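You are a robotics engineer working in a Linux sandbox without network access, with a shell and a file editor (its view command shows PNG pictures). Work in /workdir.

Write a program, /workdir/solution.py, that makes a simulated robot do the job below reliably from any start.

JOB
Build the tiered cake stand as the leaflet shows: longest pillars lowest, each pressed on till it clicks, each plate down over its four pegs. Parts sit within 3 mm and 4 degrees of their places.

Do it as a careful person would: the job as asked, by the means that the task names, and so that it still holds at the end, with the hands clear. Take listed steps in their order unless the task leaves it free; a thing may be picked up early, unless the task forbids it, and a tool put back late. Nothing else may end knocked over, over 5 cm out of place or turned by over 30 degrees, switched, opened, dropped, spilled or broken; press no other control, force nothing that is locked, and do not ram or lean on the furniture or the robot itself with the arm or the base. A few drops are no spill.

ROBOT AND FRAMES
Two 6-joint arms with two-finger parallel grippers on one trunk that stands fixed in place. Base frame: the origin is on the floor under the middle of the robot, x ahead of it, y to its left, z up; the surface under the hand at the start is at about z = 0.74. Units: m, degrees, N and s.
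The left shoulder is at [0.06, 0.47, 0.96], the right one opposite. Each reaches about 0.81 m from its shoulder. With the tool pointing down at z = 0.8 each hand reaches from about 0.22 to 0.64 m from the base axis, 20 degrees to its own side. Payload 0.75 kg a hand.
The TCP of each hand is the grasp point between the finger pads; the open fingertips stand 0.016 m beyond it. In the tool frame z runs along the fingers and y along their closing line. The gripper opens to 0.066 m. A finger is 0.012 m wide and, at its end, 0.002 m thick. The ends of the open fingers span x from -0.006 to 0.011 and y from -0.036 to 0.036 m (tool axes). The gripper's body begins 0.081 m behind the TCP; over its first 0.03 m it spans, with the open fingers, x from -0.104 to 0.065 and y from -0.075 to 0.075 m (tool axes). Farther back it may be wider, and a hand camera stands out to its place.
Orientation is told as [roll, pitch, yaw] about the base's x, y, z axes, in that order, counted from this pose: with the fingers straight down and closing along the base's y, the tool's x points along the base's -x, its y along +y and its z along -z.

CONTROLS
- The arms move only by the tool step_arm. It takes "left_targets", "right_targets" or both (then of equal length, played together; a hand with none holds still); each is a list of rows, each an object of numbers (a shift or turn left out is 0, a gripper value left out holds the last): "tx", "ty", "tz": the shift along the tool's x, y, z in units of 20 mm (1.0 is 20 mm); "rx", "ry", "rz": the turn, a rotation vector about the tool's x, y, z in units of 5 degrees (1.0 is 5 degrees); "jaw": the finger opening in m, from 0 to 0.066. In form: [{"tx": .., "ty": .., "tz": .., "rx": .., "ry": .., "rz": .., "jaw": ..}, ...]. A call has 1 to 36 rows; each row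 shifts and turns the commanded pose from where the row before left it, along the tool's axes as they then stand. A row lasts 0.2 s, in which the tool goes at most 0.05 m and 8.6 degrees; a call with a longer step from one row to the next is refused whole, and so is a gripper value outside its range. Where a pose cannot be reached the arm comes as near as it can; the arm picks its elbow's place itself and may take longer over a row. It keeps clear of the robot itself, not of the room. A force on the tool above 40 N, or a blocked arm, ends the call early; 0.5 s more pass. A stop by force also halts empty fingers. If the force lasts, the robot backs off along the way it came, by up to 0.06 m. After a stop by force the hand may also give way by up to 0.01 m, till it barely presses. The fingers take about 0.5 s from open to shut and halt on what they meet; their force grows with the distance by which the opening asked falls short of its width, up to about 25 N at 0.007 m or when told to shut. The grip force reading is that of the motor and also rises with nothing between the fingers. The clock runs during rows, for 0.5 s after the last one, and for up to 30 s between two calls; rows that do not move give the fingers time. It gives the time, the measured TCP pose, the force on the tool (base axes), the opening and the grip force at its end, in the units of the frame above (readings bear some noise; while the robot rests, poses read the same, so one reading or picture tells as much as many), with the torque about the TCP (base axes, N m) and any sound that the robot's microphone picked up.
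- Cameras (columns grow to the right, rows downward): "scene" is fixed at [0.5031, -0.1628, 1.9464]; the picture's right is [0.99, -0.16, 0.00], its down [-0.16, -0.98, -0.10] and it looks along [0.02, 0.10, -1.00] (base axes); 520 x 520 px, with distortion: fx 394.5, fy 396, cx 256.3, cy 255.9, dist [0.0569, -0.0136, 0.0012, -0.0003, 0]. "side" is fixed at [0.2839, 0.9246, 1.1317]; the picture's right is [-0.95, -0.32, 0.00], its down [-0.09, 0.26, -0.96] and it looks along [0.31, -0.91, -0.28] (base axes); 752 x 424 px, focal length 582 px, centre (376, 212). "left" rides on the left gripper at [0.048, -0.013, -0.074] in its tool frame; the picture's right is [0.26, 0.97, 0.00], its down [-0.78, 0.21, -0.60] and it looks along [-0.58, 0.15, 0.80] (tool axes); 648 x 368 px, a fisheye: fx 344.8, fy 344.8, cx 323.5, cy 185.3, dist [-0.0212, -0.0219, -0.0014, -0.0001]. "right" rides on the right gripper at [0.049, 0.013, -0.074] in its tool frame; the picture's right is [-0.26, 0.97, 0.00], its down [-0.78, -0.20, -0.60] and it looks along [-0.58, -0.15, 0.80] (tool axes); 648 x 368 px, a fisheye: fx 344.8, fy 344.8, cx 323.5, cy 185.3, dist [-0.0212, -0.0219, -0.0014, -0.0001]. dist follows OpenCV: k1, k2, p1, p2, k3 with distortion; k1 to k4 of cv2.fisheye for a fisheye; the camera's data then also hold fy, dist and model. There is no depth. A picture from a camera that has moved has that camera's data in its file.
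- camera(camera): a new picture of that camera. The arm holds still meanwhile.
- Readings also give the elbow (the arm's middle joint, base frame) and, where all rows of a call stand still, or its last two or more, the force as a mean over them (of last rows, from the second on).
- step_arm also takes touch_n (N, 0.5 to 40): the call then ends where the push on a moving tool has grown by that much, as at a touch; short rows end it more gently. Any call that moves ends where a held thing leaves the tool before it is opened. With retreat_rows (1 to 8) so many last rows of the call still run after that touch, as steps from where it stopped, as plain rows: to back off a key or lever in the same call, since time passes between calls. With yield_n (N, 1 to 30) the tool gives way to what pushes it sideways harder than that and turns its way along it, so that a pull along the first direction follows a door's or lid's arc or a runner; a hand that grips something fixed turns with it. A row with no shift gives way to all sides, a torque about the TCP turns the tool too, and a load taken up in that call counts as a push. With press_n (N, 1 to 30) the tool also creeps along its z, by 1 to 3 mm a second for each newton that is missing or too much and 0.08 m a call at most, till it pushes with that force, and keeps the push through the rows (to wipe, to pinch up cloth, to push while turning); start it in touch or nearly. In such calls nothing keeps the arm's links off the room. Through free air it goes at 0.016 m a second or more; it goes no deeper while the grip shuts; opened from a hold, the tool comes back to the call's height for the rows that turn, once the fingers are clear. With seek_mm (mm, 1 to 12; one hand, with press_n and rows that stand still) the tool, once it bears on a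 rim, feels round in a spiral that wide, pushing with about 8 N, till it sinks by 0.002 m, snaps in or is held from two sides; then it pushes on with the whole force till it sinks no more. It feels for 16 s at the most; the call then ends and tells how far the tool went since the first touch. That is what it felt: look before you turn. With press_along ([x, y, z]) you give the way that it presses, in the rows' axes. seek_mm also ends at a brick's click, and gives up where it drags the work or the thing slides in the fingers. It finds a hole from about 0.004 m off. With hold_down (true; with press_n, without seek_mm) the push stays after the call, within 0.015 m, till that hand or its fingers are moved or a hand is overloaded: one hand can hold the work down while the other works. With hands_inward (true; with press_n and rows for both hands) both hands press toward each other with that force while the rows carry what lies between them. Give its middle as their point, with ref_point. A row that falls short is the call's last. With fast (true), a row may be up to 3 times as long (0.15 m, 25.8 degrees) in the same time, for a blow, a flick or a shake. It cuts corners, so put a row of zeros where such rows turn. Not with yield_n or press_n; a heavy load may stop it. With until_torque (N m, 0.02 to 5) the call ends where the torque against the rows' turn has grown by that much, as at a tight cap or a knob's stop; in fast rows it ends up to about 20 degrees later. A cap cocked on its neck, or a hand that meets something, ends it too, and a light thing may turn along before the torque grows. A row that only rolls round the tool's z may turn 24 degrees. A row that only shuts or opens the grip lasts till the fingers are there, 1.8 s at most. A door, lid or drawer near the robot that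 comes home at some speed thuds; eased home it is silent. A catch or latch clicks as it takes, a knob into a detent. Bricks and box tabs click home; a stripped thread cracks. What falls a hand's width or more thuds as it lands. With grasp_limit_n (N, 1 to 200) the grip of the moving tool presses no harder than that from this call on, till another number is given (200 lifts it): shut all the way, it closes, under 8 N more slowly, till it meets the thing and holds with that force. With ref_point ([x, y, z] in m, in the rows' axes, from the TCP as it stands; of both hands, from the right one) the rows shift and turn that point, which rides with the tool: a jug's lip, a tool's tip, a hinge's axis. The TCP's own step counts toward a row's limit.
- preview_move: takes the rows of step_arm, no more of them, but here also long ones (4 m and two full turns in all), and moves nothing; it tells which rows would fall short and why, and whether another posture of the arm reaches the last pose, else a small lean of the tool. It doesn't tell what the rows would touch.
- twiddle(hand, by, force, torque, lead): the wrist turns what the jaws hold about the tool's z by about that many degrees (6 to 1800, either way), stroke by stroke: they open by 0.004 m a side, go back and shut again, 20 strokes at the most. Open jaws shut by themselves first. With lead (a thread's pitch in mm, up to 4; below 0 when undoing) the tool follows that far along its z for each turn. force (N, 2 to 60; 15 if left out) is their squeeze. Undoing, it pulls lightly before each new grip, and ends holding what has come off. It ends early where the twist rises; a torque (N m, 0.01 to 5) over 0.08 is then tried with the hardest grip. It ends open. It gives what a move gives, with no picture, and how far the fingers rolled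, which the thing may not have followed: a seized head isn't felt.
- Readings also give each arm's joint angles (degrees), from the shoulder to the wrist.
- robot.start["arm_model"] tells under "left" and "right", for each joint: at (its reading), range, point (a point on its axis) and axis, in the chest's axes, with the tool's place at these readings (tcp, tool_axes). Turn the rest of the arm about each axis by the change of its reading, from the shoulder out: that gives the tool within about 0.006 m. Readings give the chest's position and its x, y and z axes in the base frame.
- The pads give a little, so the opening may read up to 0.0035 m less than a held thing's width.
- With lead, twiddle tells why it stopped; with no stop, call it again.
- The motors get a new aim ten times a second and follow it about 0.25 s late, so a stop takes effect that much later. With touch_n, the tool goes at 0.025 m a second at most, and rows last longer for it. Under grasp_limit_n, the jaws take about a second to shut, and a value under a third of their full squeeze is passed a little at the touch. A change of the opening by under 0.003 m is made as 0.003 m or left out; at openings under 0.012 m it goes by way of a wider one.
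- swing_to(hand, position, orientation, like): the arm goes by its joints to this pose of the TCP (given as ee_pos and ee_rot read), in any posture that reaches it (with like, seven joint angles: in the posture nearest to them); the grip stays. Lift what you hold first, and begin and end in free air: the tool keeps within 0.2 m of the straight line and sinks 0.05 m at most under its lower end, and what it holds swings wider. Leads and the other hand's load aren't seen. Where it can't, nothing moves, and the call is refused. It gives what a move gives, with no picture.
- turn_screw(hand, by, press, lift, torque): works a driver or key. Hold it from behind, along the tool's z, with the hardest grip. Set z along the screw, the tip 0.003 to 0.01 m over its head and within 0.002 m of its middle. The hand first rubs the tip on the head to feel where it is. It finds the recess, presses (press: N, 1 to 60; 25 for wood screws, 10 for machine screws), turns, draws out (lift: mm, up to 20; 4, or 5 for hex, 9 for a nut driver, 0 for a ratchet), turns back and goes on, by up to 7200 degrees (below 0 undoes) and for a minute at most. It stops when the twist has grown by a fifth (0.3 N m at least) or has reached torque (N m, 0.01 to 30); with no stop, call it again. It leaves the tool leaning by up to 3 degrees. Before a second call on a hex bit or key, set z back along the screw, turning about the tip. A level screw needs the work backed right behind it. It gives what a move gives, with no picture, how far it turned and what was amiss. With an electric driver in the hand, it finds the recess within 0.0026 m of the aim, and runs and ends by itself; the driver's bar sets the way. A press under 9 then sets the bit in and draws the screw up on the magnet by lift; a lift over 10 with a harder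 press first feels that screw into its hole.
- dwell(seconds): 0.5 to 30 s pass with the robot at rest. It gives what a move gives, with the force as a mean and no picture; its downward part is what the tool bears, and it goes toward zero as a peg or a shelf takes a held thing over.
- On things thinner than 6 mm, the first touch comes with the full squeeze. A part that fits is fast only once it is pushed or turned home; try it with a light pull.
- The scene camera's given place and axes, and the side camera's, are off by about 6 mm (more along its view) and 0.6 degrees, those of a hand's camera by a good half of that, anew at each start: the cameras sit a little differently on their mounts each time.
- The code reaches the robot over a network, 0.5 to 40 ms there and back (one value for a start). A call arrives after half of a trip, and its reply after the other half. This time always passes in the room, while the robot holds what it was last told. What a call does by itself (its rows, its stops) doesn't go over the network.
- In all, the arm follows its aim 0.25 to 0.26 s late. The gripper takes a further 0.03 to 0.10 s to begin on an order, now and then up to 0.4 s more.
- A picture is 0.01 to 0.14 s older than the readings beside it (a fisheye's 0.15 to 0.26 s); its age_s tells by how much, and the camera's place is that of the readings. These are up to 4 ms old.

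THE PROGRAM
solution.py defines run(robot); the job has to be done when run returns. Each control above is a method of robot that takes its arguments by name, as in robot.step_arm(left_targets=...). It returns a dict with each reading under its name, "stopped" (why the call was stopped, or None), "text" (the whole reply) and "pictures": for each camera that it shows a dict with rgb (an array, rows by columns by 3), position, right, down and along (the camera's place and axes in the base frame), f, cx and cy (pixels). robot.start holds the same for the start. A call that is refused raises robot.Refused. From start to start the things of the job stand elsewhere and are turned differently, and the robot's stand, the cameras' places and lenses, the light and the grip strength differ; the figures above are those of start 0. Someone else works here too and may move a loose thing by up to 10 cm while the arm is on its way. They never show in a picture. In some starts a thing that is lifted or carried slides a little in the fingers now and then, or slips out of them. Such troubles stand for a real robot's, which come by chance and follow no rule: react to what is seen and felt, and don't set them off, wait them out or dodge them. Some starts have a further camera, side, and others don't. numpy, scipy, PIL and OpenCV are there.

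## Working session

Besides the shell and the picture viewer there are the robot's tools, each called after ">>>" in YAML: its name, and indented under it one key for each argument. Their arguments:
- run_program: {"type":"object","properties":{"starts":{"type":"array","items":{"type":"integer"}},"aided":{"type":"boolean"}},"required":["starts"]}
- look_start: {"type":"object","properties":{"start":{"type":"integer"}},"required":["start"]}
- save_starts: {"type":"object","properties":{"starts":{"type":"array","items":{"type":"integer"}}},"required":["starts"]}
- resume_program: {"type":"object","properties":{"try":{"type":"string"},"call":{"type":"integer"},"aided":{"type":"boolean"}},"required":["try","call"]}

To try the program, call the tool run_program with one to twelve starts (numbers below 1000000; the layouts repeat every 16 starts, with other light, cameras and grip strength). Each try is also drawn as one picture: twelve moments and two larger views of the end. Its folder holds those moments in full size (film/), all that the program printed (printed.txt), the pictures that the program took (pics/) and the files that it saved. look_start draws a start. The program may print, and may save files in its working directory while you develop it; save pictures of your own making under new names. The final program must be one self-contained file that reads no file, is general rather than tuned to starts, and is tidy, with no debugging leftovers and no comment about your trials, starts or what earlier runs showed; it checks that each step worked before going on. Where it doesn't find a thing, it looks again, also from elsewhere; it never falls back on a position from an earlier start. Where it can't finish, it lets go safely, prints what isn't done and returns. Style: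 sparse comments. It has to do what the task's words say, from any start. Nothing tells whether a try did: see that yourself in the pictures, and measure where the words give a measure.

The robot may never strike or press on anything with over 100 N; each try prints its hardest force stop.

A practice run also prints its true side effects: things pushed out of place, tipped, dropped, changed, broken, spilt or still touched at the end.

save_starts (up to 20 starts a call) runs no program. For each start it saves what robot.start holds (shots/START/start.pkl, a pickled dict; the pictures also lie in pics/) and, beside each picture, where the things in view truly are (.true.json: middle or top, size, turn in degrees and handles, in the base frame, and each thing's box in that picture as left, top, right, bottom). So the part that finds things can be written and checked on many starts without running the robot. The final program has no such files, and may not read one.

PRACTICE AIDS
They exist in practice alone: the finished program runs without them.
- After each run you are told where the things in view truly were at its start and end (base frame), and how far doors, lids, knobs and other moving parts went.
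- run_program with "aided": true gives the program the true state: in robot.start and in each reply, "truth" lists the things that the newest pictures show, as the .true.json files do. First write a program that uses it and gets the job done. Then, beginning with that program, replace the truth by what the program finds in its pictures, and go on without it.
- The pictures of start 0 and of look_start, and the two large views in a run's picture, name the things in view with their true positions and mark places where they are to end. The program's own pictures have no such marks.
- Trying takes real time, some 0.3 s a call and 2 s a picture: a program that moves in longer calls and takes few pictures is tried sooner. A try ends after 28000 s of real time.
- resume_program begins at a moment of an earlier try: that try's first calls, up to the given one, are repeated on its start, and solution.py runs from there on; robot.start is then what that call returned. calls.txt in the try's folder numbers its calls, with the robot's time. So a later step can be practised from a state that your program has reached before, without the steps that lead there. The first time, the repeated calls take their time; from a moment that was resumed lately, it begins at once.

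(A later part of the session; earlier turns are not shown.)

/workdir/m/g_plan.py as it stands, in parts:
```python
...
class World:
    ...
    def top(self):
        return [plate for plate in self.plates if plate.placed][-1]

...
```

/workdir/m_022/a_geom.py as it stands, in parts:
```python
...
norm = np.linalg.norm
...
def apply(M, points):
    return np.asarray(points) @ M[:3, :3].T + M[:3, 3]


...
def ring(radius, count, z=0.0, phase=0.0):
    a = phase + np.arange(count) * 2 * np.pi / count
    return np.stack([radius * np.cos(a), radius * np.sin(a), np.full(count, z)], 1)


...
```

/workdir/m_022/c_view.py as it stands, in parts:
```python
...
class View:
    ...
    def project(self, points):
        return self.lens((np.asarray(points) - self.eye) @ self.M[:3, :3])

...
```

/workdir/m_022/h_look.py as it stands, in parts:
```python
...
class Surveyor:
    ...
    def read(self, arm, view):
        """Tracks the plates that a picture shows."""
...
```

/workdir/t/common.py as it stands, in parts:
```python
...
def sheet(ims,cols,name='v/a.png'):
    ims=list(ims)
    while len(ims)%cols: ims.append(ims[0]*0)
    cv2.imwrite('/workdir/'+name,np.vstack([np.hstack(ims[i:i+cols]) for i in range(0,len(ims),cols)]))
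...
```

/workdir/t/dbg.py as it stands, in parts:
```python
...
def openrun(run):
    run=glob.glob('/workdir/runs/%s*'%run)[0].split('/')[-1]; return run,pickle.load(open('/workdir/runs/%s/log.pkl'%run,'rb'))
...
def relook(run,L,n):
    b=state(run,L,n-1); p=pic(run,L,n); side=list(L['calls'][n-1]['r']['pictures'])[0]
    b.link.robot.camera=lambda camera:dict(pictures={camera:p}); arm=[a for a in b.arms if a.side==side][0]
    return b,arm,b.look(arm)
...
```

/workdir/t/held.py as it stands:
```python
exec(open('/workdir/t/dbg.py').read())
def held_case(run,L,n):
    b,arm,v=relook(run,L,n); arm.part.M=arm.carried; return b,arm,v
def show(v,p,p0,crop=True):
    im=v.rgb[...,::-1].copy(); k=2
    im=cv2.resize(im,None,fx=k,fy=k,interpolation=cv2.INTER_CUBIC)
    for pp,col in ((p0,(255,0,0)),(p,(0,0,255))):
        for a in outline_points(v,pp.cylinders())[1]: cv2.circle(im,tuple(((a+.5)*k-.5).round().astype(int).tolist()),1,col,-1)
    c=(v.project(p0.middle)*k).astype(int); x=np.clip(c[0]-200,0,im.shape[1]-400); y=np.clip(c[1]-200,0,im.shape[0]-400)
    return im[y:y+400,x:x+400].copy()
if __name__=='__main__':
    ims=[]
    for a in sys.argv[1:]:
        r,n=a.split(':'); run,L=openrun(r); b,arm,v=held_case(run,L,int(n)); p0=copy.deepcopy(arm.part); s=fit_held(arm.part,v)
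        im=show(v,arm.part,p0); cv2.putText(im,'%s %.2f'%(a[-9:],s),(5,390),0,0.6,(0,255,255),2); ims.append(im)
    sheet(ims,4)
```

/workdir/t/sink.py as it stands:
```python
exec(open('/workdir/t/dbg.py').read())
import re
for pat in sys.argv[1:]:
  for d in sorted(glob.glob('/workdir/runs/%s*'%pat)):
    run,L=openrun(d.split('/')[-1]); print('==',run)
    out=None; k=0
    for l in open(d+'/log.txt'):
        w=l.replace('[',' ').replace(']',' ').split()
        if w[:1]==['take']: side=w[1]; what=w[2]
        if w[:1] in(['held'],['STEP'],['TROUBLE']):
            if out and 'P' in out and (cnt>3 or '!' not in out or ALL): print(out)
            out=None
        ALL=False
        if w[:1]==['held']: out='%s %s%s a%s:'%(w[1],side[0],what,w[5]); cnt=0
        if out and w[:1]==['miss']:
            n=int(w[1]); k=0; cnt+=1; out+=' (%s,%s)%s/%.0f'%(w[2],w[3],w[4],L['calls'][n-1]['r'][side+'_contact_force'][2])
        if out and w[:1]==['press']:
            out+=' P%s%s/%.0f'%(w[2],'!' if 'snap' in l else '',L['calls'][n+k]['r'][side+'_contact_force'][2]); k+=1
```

>>> run_program:
  starts: [45,37,38,39]
  aided: true

```text
start 45: the program ran to its end; ended at 1043 s after 542 calls; force stops 0; side effects: none; picture: runs/023_start45/film.png
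truly, at the start (base frame, m): cake stand base middle [0.63, -0.084, 0.754], turned -1.0 degrees; large cake plate middle [0.695, -0.382, 0.759], turned -93.0 degrees; medium cake plate middle [0.714, 0.227, 0.759], turned -93.0 degrees; small cake plate middle [0.556, 0.301, 0.77], turned -93.0 degrees; long pillar middle [0.556, -0.321, 0.76], turned -105.0 degrees; long pillar middle [0.565, -0.53, 0.757], turned -19.0 degrees; long pillar middle [0.562, -0.404, 0.789], turned -93.0 degrees; long pillar middle [0.559, -0.464, 0.789], turned -93.0 degrees; medium pillar middle [0.514, -0.281, 0.782], turned -93.0 degrees; medium pillar middle [0.501, -0.481, 0.76], turned 70.0 degrees; medium pillar middle [0.612, -0.532, 0.756], turned -144.0 degrees; medium pillar middle [0.516, -0.427, 0.76], turned -84.0 degrees; short pillar middle [0.58, 0.191, 0.775], turned -93.0 degrees; short pillar middle [0.617, 0.118, 0.761], turned 91.0 degrees; short pillar middle [0.531, 0.179, 0.76], turned 13.0 degrees; short pillar middle [0.517, 0.136, 0.775], turned -93.0 degrees
truly, at the end (base frame, m): cake stand base middle [0.556, -0.048, 0.754], turned 5.0 degrees; large cake plate middle [0.555, -0.047, 0.843], turned -40.0 degrees; medium cake plate middle [0.555, -0.048, 0.908], turned -84.0 degrees; small cake plate middle [0.555, -0.047, 0.97], turned -39.0 degrees; long pillar middle [0.51, -0.104, 0.799], turned 159.0 degrees; long pillar middle [0.5, -0.002, 0.799], turned -83.0 degrees; long pillar middle [0.602, 0.007, 0.799], turned -22.0 degrees; long pillar middle [0.611, -0.094, 0.799], turned -41.0 degrees; medium pillar middle [0.609, -0.042, 0.871], turned 8.0 degrees; medium pillar middle [0.561, -0.101, 0.871], turned -142.0 degrees; medium pillar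 middle [0.502, -0.052, 0.871], turned -172.0 degrees; medium pillar middle [0.55, 0.006, 0.871], turned -175.0 degrees; short pillar middle [0.578, -0.02, 0.929], turned -174.0 degrees; short pillar middle [0.583, -0.07, 0.929], turned -161.0 degrees; short pillar middle [0.527, -0.025, 0.929], turned 94.0 degrees; short pillar middle [0.533, -0.075, 0.929], turned -48.0 degrees

start 37: the program ran to its end; ended at 1044 s after 570 calls; force stops 0; side effects: none; picture: runs/023_start37/film.png
truly, at the start (base frame, m): cake stand base middle [0.472, -0.005, 0.754], turned -95.0 degrees; large cake plate middle [0.487, -0.308, 0.759], turned -87.0 degrees; medium cake plate middle [0.507, 0.312, 0.759], turned -92.0 degrees; small cake plate middle [0.346, 0.382, 0.77], turned -92.0 degrees; long pillar middle [0.351, -0.226, 0.789], turned -87.0 degrees; long pillar middle [0.354, -0.286, 0.789], turned -87.0 degrees; long pillar middle [0.387, -0.465, 0.757], turned -23.0 degrees; long pillar middle [0.312, -0.239, 0.76], turned 26.0 degrees; medium pillar middle [0.362, -0.343, 0.76], turned -33.0 degrees; medium pillar middle [0.298, -0.289, 0.782], turned -87.0 degrees; medium pillar middle [0.293, -0.359, 0.76], turned -175.0 degrees; medium pillar middle [0.309, -0.44, 0.76], turned -178.0 degrees; short pillar middle [0.357, 0.291, 0.76], turned 33.0 degrees; short pillar middle [0.469, 0.126, 0.752], turned -86.0 degrees; short pillar middle [0.313, 0.28, 0.76], turned 24.0 degrees; short pillar middle [0.312, 0.217, 0.775], turned -92.0 degrees
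truly, at the end (base frame, m): cake stand base middle [0.472, -0.007, 0.754], turned -95.0 degrees; large cake plate middle [0.471, -0.006, 0.843], turned -140.0 degrees; medium cake plate middle [0.471, -0.005, 0.908], turned 175.0 degrees; small cake plate middle [0.471, -0.004, 0.97], turned 130.0 degrees; long pillar middle [0.426, 0.049, 0.799], turned 66.0 degrees; long pillar middle [0.527, 0.039, 0.799], turned -153.0 degrees; long pillar middle [0.518, -0.062, 0.799], turned -106.0 degrees; long pillar middle [0.416, -0.053, 0.799], turned -41.0 degrees; medium pillar middle [0.525, -0.011, 0.871], turned -72.0 degrees; medium pillar middle [0.476, 0.048, 0.871], turned 23.0 degrees; medium pillar middle [0.466, -0.06, 0.871], turned -59.0 degrees; medium pillar middle [0.418, -0.001, 0.871], turned -59.0 degrees; short pillar middle [0.499, 0.018, 0.929], turned -168.0 degrees; short pillar middle [0.448, 0.022, 0.929], turned 84.0 degrees; short pillar middle [0.444, -0.028, 0.929], turned -33.0 degrees; short pillar middle [0.494, -0.033, 0.929], turned -30.0 degrees
Trying again: the left hand did not get a proper hold

start 38: the program ran to its end; ended at 1112 s after 602 calls; force stops 0; side effects: none; picture: runs/023_start38/film.png
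truly, at the start (base frame, m): cake stand base middle [0.579, -0.028, 0.754], turned -99.0 degrees; large cake plate middle [0.642, -0.32, 0.759], turned -91.0 degrees; medium cake plate middle [0.676, 0.289, 0.759], turned -89.0 degrees; small cake plate middle [0.512, 0.351, 0.77], turned -89.0 degrees; long pillar middle [0.512, -0.229, 0.789], turned -91.0 degrees; long pillar middle [0.512, -0.289, 0.789], turned -91.0 degrees; long pillar middle [0.494, -0.405, 0.76], turned 29.0 degrees; long pillar middle [0.467, -0.468, 0.757], turned -157.0 degrees; medium pillar middle [0.456, -0.228, 0.782], turned -91.0 degrees; medium pillar middle [0.456, -0.288, 0.782], turned -91.0 degrees; medium pillar middle [0.47, -0.333, 0.76], turned 39.0 degrees; medium pillar middle [0.454, -0.408, 0.782], turned -91.0 degrees; short pillar middle [0.557, 0.25, 0.76], turned 110.0 degrees; short pillar middle [0.546, 0.186, 0.775], turned -89.0 degrees; short pillar middle [0.478, 0.183, 0.76], turned -82.0 degrees; short pillar middle [0.603, 0.402, 0.76], turned -82.0 degrees
truly, at the end (base frame, m): cake stand base middle [0.538, -0.036, 0.754], turned -104.0 degrees; large cake plate middle [0.537, -0.036, 0.843], turned -59.0 degrees; medium cake plate middle [0.537, -0.036, 0.908], turned -104.0 degrees; small cake plate middle [0.537, -0.035, 0.97], turned -59.0 degrees; long pillar middle [0.575, -0.098, 0.799], turned -126.0 degrees; long pillar middle [0.6, 0.001, 0.799], turned -142.0 degrees; long pillar middle [0.476, -0.073, 0.799], turned -171.0 degrees; long pillar middle [0.501, 0.025, 0.799], turned -86.0 degrees; medium pillar middle [0.485, -0.023, 0.871], turned 46.0 degrees; medium pillar middle [0.59, -0.05, 0.871], turned -109.0 degrees; medium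 pillar middle [0.524, -0.089, 0.871], turned 136.0 degrees; medium pillar middle [0.551, 0.016, 0.871], turned -160.0 degrees; short pillar middle [0.506, -0.054, 0.929], turned -150.0 degrees; short pillar middle [0.568, -0.017, 0.929], turned -127.0 degrees; short pillar middle [0.555, -0.066, 0.929], turned 108.0 degrees; short pillar middle [0.518, -0.005, 0.929], turned 154.0 degrees
Trying again: the base is not where it was
Trying again: a medium pillar is not where it was

start 39: the program ran to its end; ended at 1012 s after 569 calls; force stops 0; side effects: none; picture: runs/023_start39/film.png
truly, at the start (base frame, m): cake stand base middle [0.574, 0.021, 0.754], turned -93.0 degrees; large cake plate middle [0.596, -0.266, 0.759], turned -87.0 degrees; medium cake plate middle [0.613, 0.335, 0.759], turned -91.0 degrees; small cake plate middle [0.451, 0.403, 0.77], turned -91.0 degrees; long pillar middle [0.46, -0.183, 0.789], turned -87.0 degrees; long pillar middle [0.411, -0.186, 0.76], turned -4.0 degrees; long pillar middle [0.467, -0.302, 0.789], turned -87.0 degrees; long pillar middle [0.423, -0.302, 0.76], turned -61.0 degrees; medium pillar middle [0.435, -0.381, 0.76], turned -44.0 degrees; medium pillar middle [0.408, -0.245, 0.782], turned -87.0 degrees; medium pillar middle [0.508, -0.443, 0.752], turned -57.0 degrees; medium pillar middle [0.428, -0.454, 0.752], turned -48.0 degrees; short pillar middle [0.48, 0.295, 0.775], turned -91.0 degrees; short pillar middle [0.537, 0.22, 0.761], turned 91.0 degrees; short pillar middle [0.371, 0.206, 0.758], turned 155.0 degrees; short pillar middle [0.42, 0.238, 0.775], turned -91.0 degrees
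truly, at the end (base frame, m): cake stand base middle [0.517, -0.006, 0.754], turned -99.0 degrees; large cake plate middle [0.517, -0.005, 0.843], turned -54.0 degrees; medium cake plate middle [0.517, -0.005, 0.908], turned -99.0 degrees; small cake plate middle [0.517, -0.004, 0.97], turned 126.0 degrees; long pillar middle [0.575, 0.037, 0.799], turned 17.0 degrees; long pillar middle [0.56, -0.064, 0.799], turned -88.0 degrees; long pillar middle [0.474, 0.052, 0.799], turned -138.0 degrees; long pillar middle [0.459, -0.049, 0.799], turned -128.0 degrees; medium pillar middle [0.464, 0.003, 0.871], turned -124.0 degrees; medium pillar middle [0.525, 0.048, 0.871], turned -142.0 degrees; medium pillar middle [0.571, -0.013, 0.871], turned 152.0 degrees; medium pillar middle [0.509, -0.059, 0.871], turned 17.0 degrees; short pillar middle [0.488, -0.026, 0.929], turned 12.0 degrees; short pillar middle [0.538, -0.033, 0.929], turned 117.0 degrees; short pillar middle [0.546, 0.017, 0.929], turned 74.0 degrees; short pillar middle [0.495, 0.024, 0.929], turned -52.0 degrees
```

```bash
cd /workdir; python3 t/show.py 023; python3 t/sink.py 023
```

```text
== 023_start37

0/0s v v v v v v v v F3 v Fo v v v v v found2L2L2S2L found0S0S1L1S0L1L1L0L shift[0. 0. 0.]
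34/71s l2 $3.0 a90 STAGE v c0.52[0.2,0.3,-0.1]
51/123s r0 $0.2 a50 c0.77[-1.3,1.5,0.4] h49.8 v h50.1 1.5 1.2 0.8!
76/168s r0 $0.1 a50 c0.71[0.1,-0.5,0.6] h49.9 v h49.9 0.8 -0.1!
102/220s r0 $0.1 a50 v c0.70[1.4,-0.,-0.1] h49.6 h49.6 0.3 -0.3!
128/268s r0 $0.1 a50 v c0.77[-0.1,-0.4,0.1] h49.2 h49.2 0.7 -0.1!
151/308s rplate $0.4 a20 HT HT 8.0 8.0 HT -0.0 -0.1 v lies [2.4 0.4 0.7 2.7] 2.6 F1 v lies [2.3 0.4 0.7 2.7] 2.6
198/377s r1 $0.2 a50 c0.78[0.4,0.2,0.4] h50.0 h50.0 1.2 0.2!
223/419s r1 $0.3 a50 v c0.56[1.2,0.5,0.,] h49.3 h49.3 9.0 9.1 h49.0 9.1 h49.3 9.0 h49.3 8.5 8.5 h49.0 8.0 8.3 F1 h49.0 -0.3 -0.8!
299/522s r1 $0.4 a50 v c0.73[0.9,-0.6,-0.1] h49.2 h49.2 0.3!
322/566s r1 $0.6 a50 v c0.74[0.3,-0.2,0.2] F1 h49.7 v h49.7 0.5 -0.2!
349/623s lplate $0.7 a30 HT HT 5.6 3.6 HT 6.0 -0.5 v lies [-0.6 0.4 -0.1 -1.1] 1.3
395/701s l2 $0.6 a45 c0.74[1.3,0.6,0.6] h45.0 v h45.3 0.7!
422/747s l2 $1.0 a55 v c0.55[2.2,0.6,0.2] TROUBLE 430 the left hand did not get a proper hold
430/766s v v v v v v found2L2L2L shift[0. 0. 0.]
447/803s l2 $2.1 a55 v c0.65[-0.3,1.1,0.,] h55.3 v h55.6 2.0 1.7!
471/850s l2 $1.3 a55 v c0.67[0.2,0.3,-0.1] h54.3 h54.3 1.0!
497/900s l2 $1.4 a120 STAGE v c0.67[0.,0.3,-0.,]
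515/942s l2 $0.4 a50 v c0.67[2.7,0.2,0.1] h50.7 h51.0 0.8 0.0!
541/985s lplate $0.7 a30 HT HT -0.0 -0.1 v lies [-0.6 -0.2 -1.1 -1.6] 0.8
== 023_start38

0/0s v F0 v v F0 v v F0 v TROUBLE 17 the base is not where it was
17/32s v F0 v v v v v F0 v found0S1S0L1S0S0L1S1L v v v F2 v v v found2S2L2L2L shift[-0.045 0. 0. ]
48/113s drag right [-0.045 0. 0. ] cost 1.4 F0 F3 v v
69/157s r0 $0.6 a50 c0.81[-0.4,0.8,0.7] h50.0 v h50.0 1.9 1.3 0.8!
99/206s r0 $0.2 a50 v c0.72[0.4,0.5,0.3] h50.6 h50.3 1.2 0.1!
123/255s r0 $0.2 a50 c0.80[-0.1,0.1,0.7] h50.2 h50.2 -0.2 -1.1!
146/291s r0 $2.7 a105 STAGE v c0.76[-0.3,-0.1,-0.1]
161/325s r0 $0.2 a50 v c0.72[1.1,-0.3,0.2] h49.9 h49.7 0.4 -0.4!
181/365s rplate $0.6 a25 HT HF 5.1 5.1 HT 6.5 6.3 HT 6.9 6.8 HT 6.6 6.6 HT 7.1 7.0 HT -1.0 -1.1 v lies [-1.2 -2.5 -0.7 0.6] 0.8
262/461s r1 $0.2 a50 c0.80[0.1,-0.4,0.8] h50.1 h50.1 0.7!
287/509s r1 $0.1 a50 c0.73[-0.2,-0.1,0.6] F1 h49.9 v F1 h49.9 0.9!
311/565s r1 $0.1 a50 F1 c0.80[-0.1,0.6,0.6] h49.5 h49.5 1.5 0.6!
340/616s r1 $0.2 a50 v c0.00[0.,-0.,-0.] v c0.00[0.,-0.,-0.] TROUBLE 344 a medium pillar is not where it was
344/626s v v v found1L shift[0. 0. 0.]
353/650s r1 $1.1 a70 v c0.69[-0.9,-0.1,0.3] h69.1 h69.1 -0.8!
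376/693s v lplate $1.8 a45 HT HT -0.2 -0.3 v lies [1.2 1. 1.2 1.3] 0.6
411/754s l2 $1.8 a65 v c0.58[-0.1,-0.1,-0.1] h66.2 v h65.9 2.7 2.7 2.7 2.5 2.5 2.4 2.3 h63.9 2.1!
455/823s l2 $2.3 a45 c0.77[1.1,-0.7,0.6] h46.4 v h46.1 1.0 0.9 0.2!
482/870s l2 $2.3 a105 STAGE v c0.59[0.6,0.9,0.1]
499/909s l2 $0.8 a50 v c0.66[10.4,0.4,-0.1] h50.7 h50.9 1.2!
523/948s l2 $2.1 a90 STAGE v c0.63[-0.8,-0.3,-0.2]
543/995s l2 $0.3 a50 v c0.62[-9.8,3.1,0.1] h51.8 h52.0 -0.2!
569/1043s v lplate $1.1 a45 v HT HT -0.4 -0.9 v lies [-0.3 -0.7 0.  0.4] 1.0
== 023_start39

0/0s Fo v F0 v v v v v v v v Fo F0 v v v v found2S2S2L2L found0S1S1L0S1L1L0L0L shift[-0.055 -0.025 0. ]
32/67s drag right [-0.028 -0.012 0. ] cost 1.0 v
52/114s drag right [-0.028 -0.01 -0. ] cost 0.9 F0 v v
69/145s r0 $0.7 a50 c0.81[-0.7,1.1,0.6] h49.7 v h49.7 2.0 0.8!
96/195s r0 $0.2 a50 c0.74[-0.8,0.1,0.5] h49.6 F0 v v h49.6 1.6 1.0 0.4!
131/260s r0 $0.4 a50 v c0.63[-0.3,0.5,0.1] F0 h49.0 v F0 h49.0 1.1!
154/307s r0 $2.7 a120 STAGE v c0.77[1.1,-1.3,0.2]
172/350s r0 $0.2 a50 v c0.79[0.8,1.,0.2] h49.8 h49.6 1.9 0.8!
196/392s F0 v rplate $0.6 a25 HT HT 1.2 0.3 v lies [-1.3 -0.3 2.3 1.4] 0.4
224/439s r1 $0.2 a50 c0.80[-0.9,0.5,0.7] h49.7 v h49.4 10.6 h49.7 1.2 0.1!
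263/497s r1 $0.4 a50 v c0.77[1.5,1.1,-0.,] h50.0 F1 h50.0 11.4 h50.0 1.8 1.9 1.0!
296/552s r1 $0.4 a50 v c0.51[0.6,1.1,-0.1] h49.9 h50.2 1.7 0.9!
316/592s r1 $0.2 a50 v c0.66[0.1,0.1,0.,] F1 h49.2 v h49.7 9.1 F1 h49.7 1.1!
356/664s lplate $1.5 a40 HT HT -1.3 -1.5 v lies [-0.5 -0.9 -1.1 -0.6] 0.5
391/722s l2 $0.6 a55 v c0.75[-0.,1.4,0.,] h56.8 v h58.1 7.2 6.9 h54.1 9.0 h54.6 9.3 h54.6 9.4 h54.8 0.6 -0.5!
463/820s l2 $1.3 a55 v c0.77[1.2,1.9,0.6] h53.9 h53.9 1.4 0.6!
490/870s l2 $0.9 a45 c0.67[1.,-0.2,0.5] h48.4 h48.4 0.4!
516/913s l2 $0.7 a45 c0.73[1.1,0.3,0.5] h45.9 h45.6 0.7 -0.3!
539/953s lplate $0.8 a35 HF HT 0.3 0.2 v lies [-0.1 0.3 -0.7 -1.1] 0.5
== 023_start45

0/0s v v v v Fo v v v v F3 v v v v v found2L2S2S2L found1S0S0L1L0L1L1L0S shift[-0.07 0.03 0. ]
32/60s l2 $4.8 a90 STAGE v c0.67[0.1,-1.3,0.1]
49/111s drag right [-0.035 0.015 -0. ] cost 1.6 v
70/144s drag right [-0.036 0.013 -0. ] cost 1.3 F0 v v
90/174s r0 $0.8 a50 c0.80[-0.7,0.1,0.7] h49.9 F0 F2 v v h49.7 1.7 1.7 1.2 0.7!
124/227s r0 $0.2 a50 c0.76[-0.9,-1.4,0.5] h49.5 F0 v v h49.8 2.1 1.7 1.4!
154/279s r0 $0.9 a50 v c0.77[0.3,-0.3,0.2] h50.7 F0 v v h50.4 1.4 0.5!
184/347s r0 $2.2 a75 STAGE v c0.73[0.6,-1.1,-0.1]
200/390s r0 $0.2 a50 v c0.55[0.8,0.5,0.3] F2 h49.1 h49.3 0.2!
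221/431s rplate $0.8 a30 HT HF -0.6 -0.8 v lies [0.8 1.3 3.3 2.8] 2.8 v lies [-0.4 -0.4 0.2 0.3] 1.2
253/484s r1 $0.2 a50 c0.79[0.3,-1.,0.5] h49.5 v F3 h49.5 0.0!
277/528s r1 $0.8 a60 v c0.65[1.,0.,-0.] F2 h59.5 F2 h59.7 1.9 1.1!
298/570s r1 $1.1 a55 v c0.68[1.3,-0.2,-0.2] Fo h54.9 v Fo h53.9 2.6 2.6 2.5 1.9!
327/630s r1 $1.7 a70 v c0.66[1.2,0.8,0.,] F2 h71.1 F2 h70.6 0.8!
349/671s v lplate $2.5 a50 v HT HT 5.1 -1.4 v lies [-1.7 -1.6 -2.2 -2.2] 0.8
384/741s l2 $1.0 a60 v c0.70[-3.7,5.1,-0.,] h61.1 v h61.4 -0.0!
411/793s l2 $2.4 a45 c0.79[-0.3,-0.4,0.5] h45.3 h45.0 1.6 1.5 1.4 0.3!
441/848s l2 $1.8 a45 c0.79[0.3,-1.1,0.5] h45.3 h45.3 0.5 0.4 -0.7!
466/891s l2 $2.1 a90 STAGE v c0.67[0.1,0.5,0.3]
483/932s l2 $0.3 a50 v c0.70[-1.6,-0.3,0.2] h49.7 h50.2 1.8 0.9!
507/974s v lplate $1.3 a50 v HT HT -0.5 -0.5 v lies [-1.5 -2. -1.5 -0.9] 1.2
== 023_start37
211 r1 a50.0: (0.5,0.3)10.3/1 (-0.5,0.8)7.1/2 (-0.6,0.5)4.4/2 (-0.,1.)1.5/4 P1.2/13 P0.2!/16
238 r1 a49.3: (0.3,0.1)13.6/1 (0.6,1.)8.8/4 P9.0/14 P9.1/20
247 r1 a49.0: (-0.2,0.1)14.6/1 (0.8,1.)8.7/2 (1.2,2.2)8.6/6 P9.1/16
257 r1 a49.3: (-0.2,-0.3)14./2 (1.,0.7)8.6/6 P9.0/14
265 r1 a49.3: (0.7,0.)10.2/2 (2.,0.8)8.1/3 (2.6,1.3)8./3 P8.5/13 P8.5/20
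278 r1 a49.0: (0.4,-0.4)13.4/2 (2.6,1.2)8.1/2 (3.1,2.)7.7/7 P8.0/15 P8.3/19
311 r1 a49.2: (0.3,-0.2)14.6/2 (0.2,-0.1)7.9/4 (-0.4,-0.1)2.6/3 (-0.1,-0.1)1.2/6 P0.3!/14
== 023_start38
428 l2 a65.9: (0.5,0.3)14.3/2 (-0.5,-0.6)8.4/4 (-0.4,-0.6)2.8/3 (-0.2,-0.9)2.8/5 P2.7/13 P2.7/19 P2.7/23 P2.5/28 P2.5/31 P2.4/35 P2.3/38
== 023_start39
241 r1 a49.4: (1.1,-0.3)12.4/1 (2.5,0.9)10.8/4 P10.6/13
275 r1 a50.0: (-0.7,-0.2)12./2 (-0.2,0.8)11.3/5 P11.4/14
333 r1 a49.7: (0.5,-0.2)13.2/1 (1.9,0.9)9.2/3 (3.2,1.5)9.3/7 P9.1/16
407 l2 a58.1: (-0.7,-0.1)12.4/-3 (-0.8,-0.6)12.7/0 P7.2/4 P6.9/11
420 l2 a54.1: (0.6,0.1)14.8/1 (1.5,-1.4)10.1/2 (2.2,-2.3)9.2/5 P9.0/13
429 l2 a54.6: (0.1,0.6)12.9/0 (0.8,-1.3)9.3/4 P9.3/11
443 l2 a54.6: (0.9,0.4)12.1/1 (2.,-1.2)9.4/4 P9.4/11
== 023_start45
```

View /workdir/runs/023_start45/film.png

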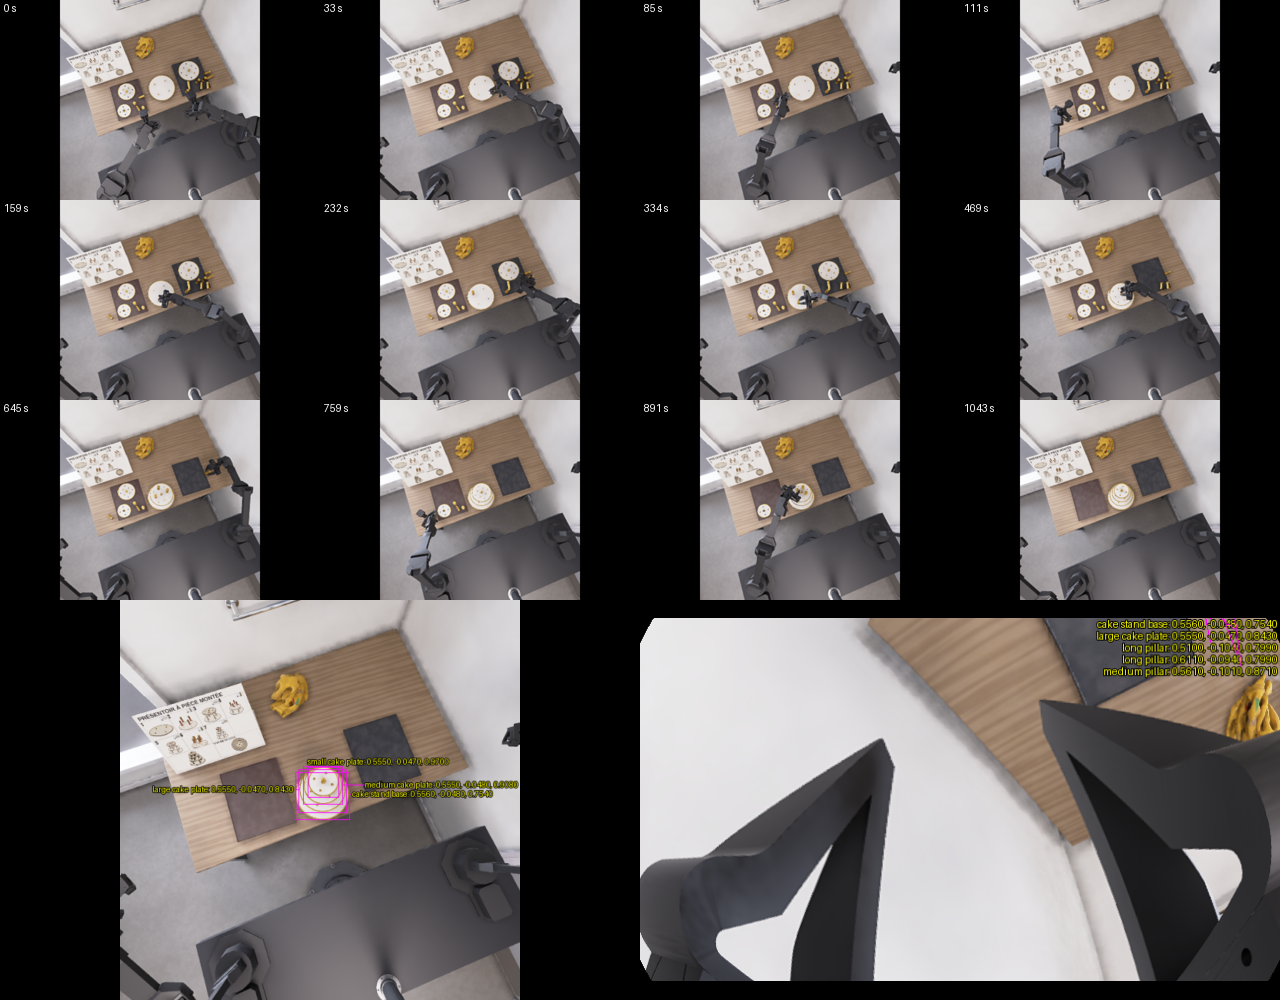

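```bash
cd /workdir; cat t/replay.py; python3 t/replay.py -v 023_start37 023_start39 2>&1 | cut -c1-170 | head -120
```

```text
exec(open('/workdir/t/dbg.py').read())
V='-v' in sys.argv; OLD='-o' in sys.argv
def replay(run,L,hook):
    held={int(l.split()[1]) for l in open('/workdir/runs/%s/log.txt'%run) if l.split()[:1]==['held']}
    snaps=[t for t in L['snaps'] if t['kind']=='look']; x=P=prev=None
    for st in snaps:
        n=st['n']+1
        if n>len(L['calls']) or L['calls'][n-1]['name']!='camera': continue
        b=state(run,L,n-1,'look'); K=b.tracker
        if x is not None and not OLD:
            K.x,K.P=x.copy(),P.copy()
            for p,d0 in zip(b.plates,prev['plates']):
                w=K._plate(p); grow=np.diag(st['P'])[w]-np.diag(prev['P'])[w]
                if (grow[2]>1e-6) or p.placed!=d0['placed'] or grow[0]>2e-5:
                    below=b.plates[p.level-1] if p.level and p.M[2,3]>0.8 and (p.placed or grow[0]<2e-5) else None
                    s=np.sqrt(np.diag(st['P'])[w]); M=p.M
                    if below: M=moved(M,(K.x[K._plate(below)]-st['x'][K._plate(below)])[:3]); s=[0.001,0,0.0002,rad(0.1),0,rad(1)] if p.placed else [0.0015,0,0.003,rad(2),0,rad(1.5)]
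                    K.expect(p,M,s[0],s[2],s[3],s[5],below)
                elif p is b.world.top and grow[5]>1e-6: K.loosen(p,0.0012,rad(0.8))
                elif grow[5]>3e-4: K.loosen(p,0.002,rad(2))
            for p in b.plates: K._place(p)
        pc=pic(run,L,n); side=list(L['calls'][n-1]['r']['pictures'])[0]; b.link.robot.camera=lambda camera:dict(pictures={camera:pc}); arm=[a for a in b.arms if a.side==side][0]
        v=b.look(arm); x,P,prev=K.x,K.P,st; hook(b,arm,v,n,n in held)
if __name__=='__main__':
  allE=[]
  for pat in [a for a in sys.argv[1:] if a[0]!='-']:
   for d in sorted(glob.glob('/workdir/runs/%s*'%pat)):
    run,L=openrun(d.split('/')[-1]); E=[]; F=[0,0]
    def hook(b,arm,v,n,held):
        top=b.world.top
        for ok in v.shown.values():
            if ok is not None: F[int(ok)]+=1
        if not held: return
        arm.part.M=arm.carried; s=fit_held(arm.part,v); p=arm.part; T=L['calls'][n-1]['r'].get('truth',[])
        tp=[t for t in T if ('base','large','medium cake')[top.level] in t['name']]; c=apply(p.M,UP*(p.body+0.008)/2)
        if not tp or s<0.25: return
        tq=min((t for t in T if 'pillar' in t['name']),key=lambda t:norm(c-t['centre'])); dy=(np.degrees(np.arctan2(top.M[1,0],top.M[0,0]))-tp[0]['yaw']+45)%90-45
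        e=(c-top.M[:3,3]-np.array(tq['centre'])+np.r_[tp[0]['centre'][:2],(0.758,0.837,0.902)[top.level]])*1e3
        e[:2]-=rad(dy)*np.cross(UP,c-top.M[:3,3])[:2]*1e3; E.append((n,*e,dy))
        if V and norm(e[:2])>2: print(n,e.round(1),'%.1f'%dy,v.shown[top])
    replay(run,L,hook); E=np.array(E); r=norm(E[:,1:3],axis=1); allE.append(E)
    print(run,len(E),'mean',E[:,1:].mean(0).round(1),'sd',E[:,1:].std(0).round(1),'r50/90/max',np.percentile(r,[50,90,100]).round(1),'F/T',F,flush=True)
236 [-2.9 -2.1 -0.9] 1.5 True
238 [-3.3 -1.1 -1.1] 1.7 True
247 [-3.5 -1.4 -1.8] 2.0 True
257 [-3.2 -0.1 -1.7] 2.0 True
265 [-2.8 -0.4 -1.9] 2.0 True
278 [-3.5 -0.5 -2. ] 1.9 True
291 [-3.  -0.2 -1. ] 1.9 False
023_start37 29 mean [-1.  -0.5 -0.4  0.2] sd [1.4 0.7 0.9 1. ] r50/90/max [1.2 3.5 3.8] F/T [5, 75]
275 [-3.5 -5.3  1.8] 2.8 True
333 [-2.1 -0.2 -1.1] 0.8 True
347 [-2.   0.2  1.3] 0.8 False
420 [-2.5  0.1 -0.6] 0.2 None
429 [-2.8  0.1 -0. ] 0.2 None
455 [-2.3  0.3 -0.4] 0.2 None
023_start39 31 mean [-0.9 -0.   0.5  0.3] sd [0.9 1.1 0.8 0.5] r50/90/max [0.9 2.3 6.3] F/T [12, 64]
```

```bash
cd /workdir; cat t/rim.py; awk '/^STEP 181|^STEP 198/,/^STEP 299/' runs/023_start37/log.txt | grep -E "track|held|STEP" | cut -c1-110 | head -24;  python3 t/seat.py 023_start37:236 023_start37:238 023_start39:275 023_start39:420
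```

```text
exec(open('/workdir/t/dbg.py').read())
import random
out=[]
for pat in sys.argv[1:]:
  for d in sorted(glob.glob('/workdir/runs/%s*'%pat)):
    run,L=openrun(d.split('/')[-1]); ns=[t['n']+1 for t in L['snaps'] if t['kind']=='look' and t['n']>34 and t['n']>=L['first']]
    for n in ns[::3]:
        try: b,arm,v=relook(run,L,n)
        except Exception as e: continue
        for p,ok in v.shown.items():
            if ok:
                rim=v.marks[p.level][0]; u=(rim.sigmas>0.81).mean()
                P=np.array([apply(p.M,ring(p.shape.white+dr,400)) for dr in np.arange(-0.008,0.012,0.0004)]); px=v.project(P).astype(np.float32)
                im=cv2.remap(v.rgb[...,::-1].copy(),px[...,0],px[...,1],cv2.INTER_CUBIC); im[~v.shows(px)]=(90,40,40)
                im[20,::8]=(0,0,255); im[30:31,::8]=(255,0,0); cv2.putText(im,'%s:%d p%d %.2f'%(run[-2:],n,p.level,u),(2,10),0,0.35,(0,200,0),1)
                out.append((u*len(rim.sigmas),run,im))
print(len(out),np.percentile([o[0] for o in out],[10,50,75,90,100]))
out.sort(key=lambda o:-o[0]); sel=[]
for run in sorted({o[1] for o in out}): sel+=[o[2] for o in out if o[1]==run][:6]
sheet([cv2.resize(i,None,fx=2,fy=1.5) for i in sel],2)
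STEP 198 clock 377.3 cpu 28
  track 209 True (1, (34), 34, (1), 1, (0.8)) doubt 0.6 slack [0.1 0.1 0.2]
  track 209 True (2, (86), 86, (8), 8, (1.6)) doubt 0.5 slack [ 0.1 -0.1  0.1]
  held 209 share 0.45 angle 50.0 [array([-0.6,  0.2]), (0.65)] foot [-1.2 -1.   0.7]
  track 211 True (1, (36), 36, (2), 2, (0.9)) doubt 0.3 slack [-0.  -0.1  0.2]
  track 211 True (2, (96), 96, (8), 8, (0.5)) doubt 0.5 slack [-0.  -0.   0.2]
  track 211 True (3, (29), 31, (0), 0, (0.3)) doubt 0.6 slack [-0.  -0.1  0.2]
  held 211 share 0.45 angle 50.0 [array([-0.6,  0. ]), (0.64)] foot [-0.   0.   0.5]
STEP 223 clock 419.0 cpu 29
  track 236 True (1, (15), 27, (1), 1, (4.4)) doubt 0.8 slack [-0.2 -0.1 -0.2]
  held 236 share 0.36 angle 49.3 [array([-0.6,  0.5]), (0.53)] foot [ 0.6 -0.5  1.6]
  track 238 True (1, (21), 34, (1), 1, (9.2)) doubt 0.6 slack [-0.2  0.5 -0.9]
  held 238 share 0.41 angle 49.3 [array([-0.6,  0. ]), (0.52)] foot [ 0.1 -0.2  0.6]
  track 247 True (1, (25), 33, (1), 1, (9.1)) doubt 0.7 slack [-0.2  0.4 -0.8]
  held 247 share 0.37 angle 49.0 [array([-0.6,  0.2]), (0.53)] foot [-0.1  0.1 -0.4]
  track 257 True (1, (26), 32, (1), 1, (7.4)) doubt 0.7 slack [-0.1  0.1 -1.1]
  held 257 share 0.38 angle 49.3 [array([-0.6, -0.2]), (0.54)] foot [ 0.3 -0.4 -0.1]
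  track 265 True (1, (23), 27, (1), 1, (4.4)) doubt 0.7 slack [-0.1  0.1 -0.8]
  held 265 share 0.38 angle 49.3 [array([-0.9,  0. ]), (0.47)] foot [-0.6  0.2  0.3]
  track 278 True (1, (26), 30, (1), 1, (3.8)) doubt 0.7 slack [ 0.1  0.  -0.7]
  held 278 share 0.36 angle 49.0 [array([-0.9,  0.2]), (0.52)] foot [-0.  -0.2  0.1]
  track 291 False (1, (24), 30, (0), 1, (3.0)) doubt 1.6 slack [0. 0. 0.]
  held 291 share 0.36 angle 49.0 [array([-0.9,  0. ]), (0.56)] foot [0.2 0.2 0.1]
STEP 299 clock 522.1 cpu 33
023_start37:236 plate [ 0.479 -0.008  0.837] -49.2 [([0.472, -0.007, 0.843], -140.0)] pillar [ 0.532 -0.013  0.906] tilt 0.9 [0.526, -0.01, 0.905] 1 -74.0 [0.871, 0.939]
023_start37:238 plate [ 0.48  -0.009  0.838] -48.7 [([0.472, -0.007, 0.843], -140.0)] pillar [ 0.533 -0.012  0.89 ] tilt 0.3 [0.528, -0.01, 0.89] 1 -73.0 [0.856, 0.925]
023_start39:275 plate [ 0.515 -0.006  0.836] 38.6 [([0.517, -0.007, 0.843], -54.0)] pillar [ 0.569 -0.015  0.891] tilt 0.4 [0.574, -0.014, 0.89] 1 150.0 [0.856, 0.925]
023_start39:420 plate [ 0.515 -0.008  0.901] -8.8 [([0.517, -0.005, 0.908], -99.0)] pillar [ 0.535 -0.038  0.949] tilt 4.2 [0.54, -0.035, 0.951] 4 117.0 [0.923, 0.979]
```

View /workdir/v/a.png

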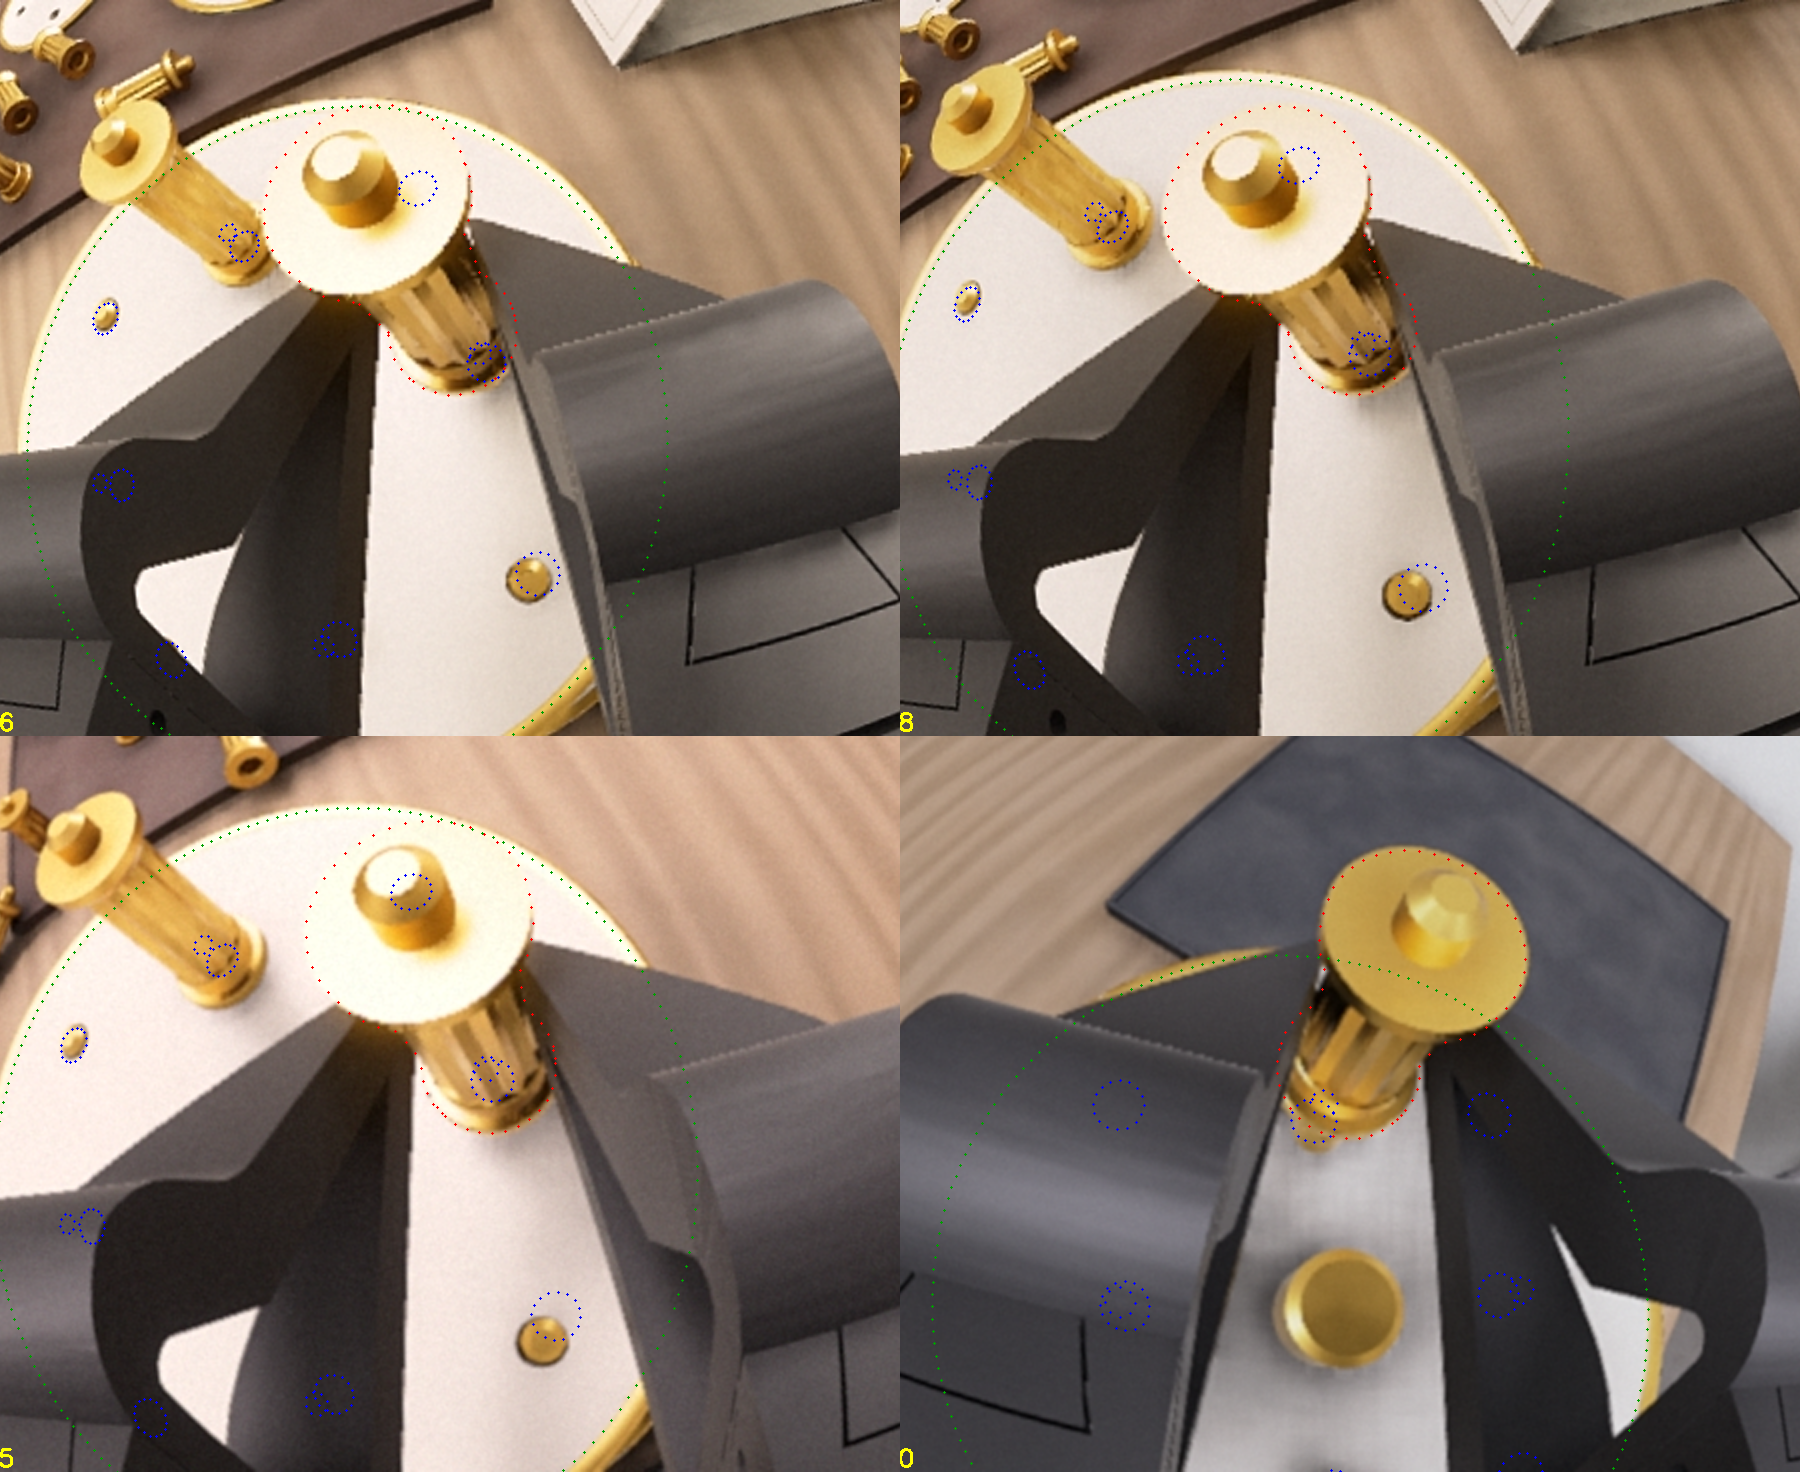

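```bash
cd /workdir; cat t/look.py; cat > t/marks.py <<'E'
exec(open('/workdir/t/dbg.py').read())
ims=[]
for a in sys.argv[1:]:
    r,n=a.split(':'); n=int(n); run,L=openrun(r); b,arm,v=relook(run,L,n); k=2; top=b.world.top
    im=cv2.resize(v.rgb[...,::-1].copy(),None,fx=k,fy=k,interpolation=cv2.INTER_CUBIC)
    e=cv2.morphologyEx(cv2.resize(v.free,None,fx=k,fy=k,interpolation=0),cv2.MORPH_GRADIENT,np.ones((2,2)))>0; im[e]=(255,120,0)
    dot=lambda P,col,s=1:[cv2.circle(im,tuple(np.clip((x+.5)*k-.5,-99,9999).round().astype(int).tolist()),s,col,-1) for x in P]
    dot(v.project(apply(top.M,ring(top.shape.white,200))),(0,160,0),0)
    for g in top.holes: dot(v.project(apply(top.M,g+ring(0.005,16))),(255,0,0))
    for g in top.pegs: dot(v.project(apply(top.M,g+ring(0.0045,16))),(255,0,0))
    for mk in getattr(v,'marks',{}).get(top.level,()):
        P=v.project(apply(top.M,mk.points)); Q=P+mk.normals*(mk.targets-(P*mk.normals).sum(1))[:,None]
        o=norm(mk.points[:,:2],axis=1)>top.shape.white+1e-4; dot(Q[~o],(0,0,255),2); dot(Q[o],(255,0,255),2)
    cv2.putText(im,'%s %s %s'%(a,v.shown[top],''),(205,730),0,0.8,(0,255,255),2); ims.append(im[:,150:1150])
sheet(ims,2)
E
python3 t/marks.py 023_start37:236 023_start37:238 023_start39:275 023_start39:420
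```

```text
exec(open('/workdir/t/dbg.py').read())
run,L=openrun(sys.argv[1]); ims=[]
for n in map(int,sys.argv[2:]):
    b,arm,v=relook(run,L,n); im=draw(v,b); cv2.putText(im,str(n),(5,360),0,0.7,(0,255,255),2); ims.append(im)
sheet(ims,min(3,len(ims)) if len(ims)!=4 else 2); print('\n'.join(LOG.lines))
```

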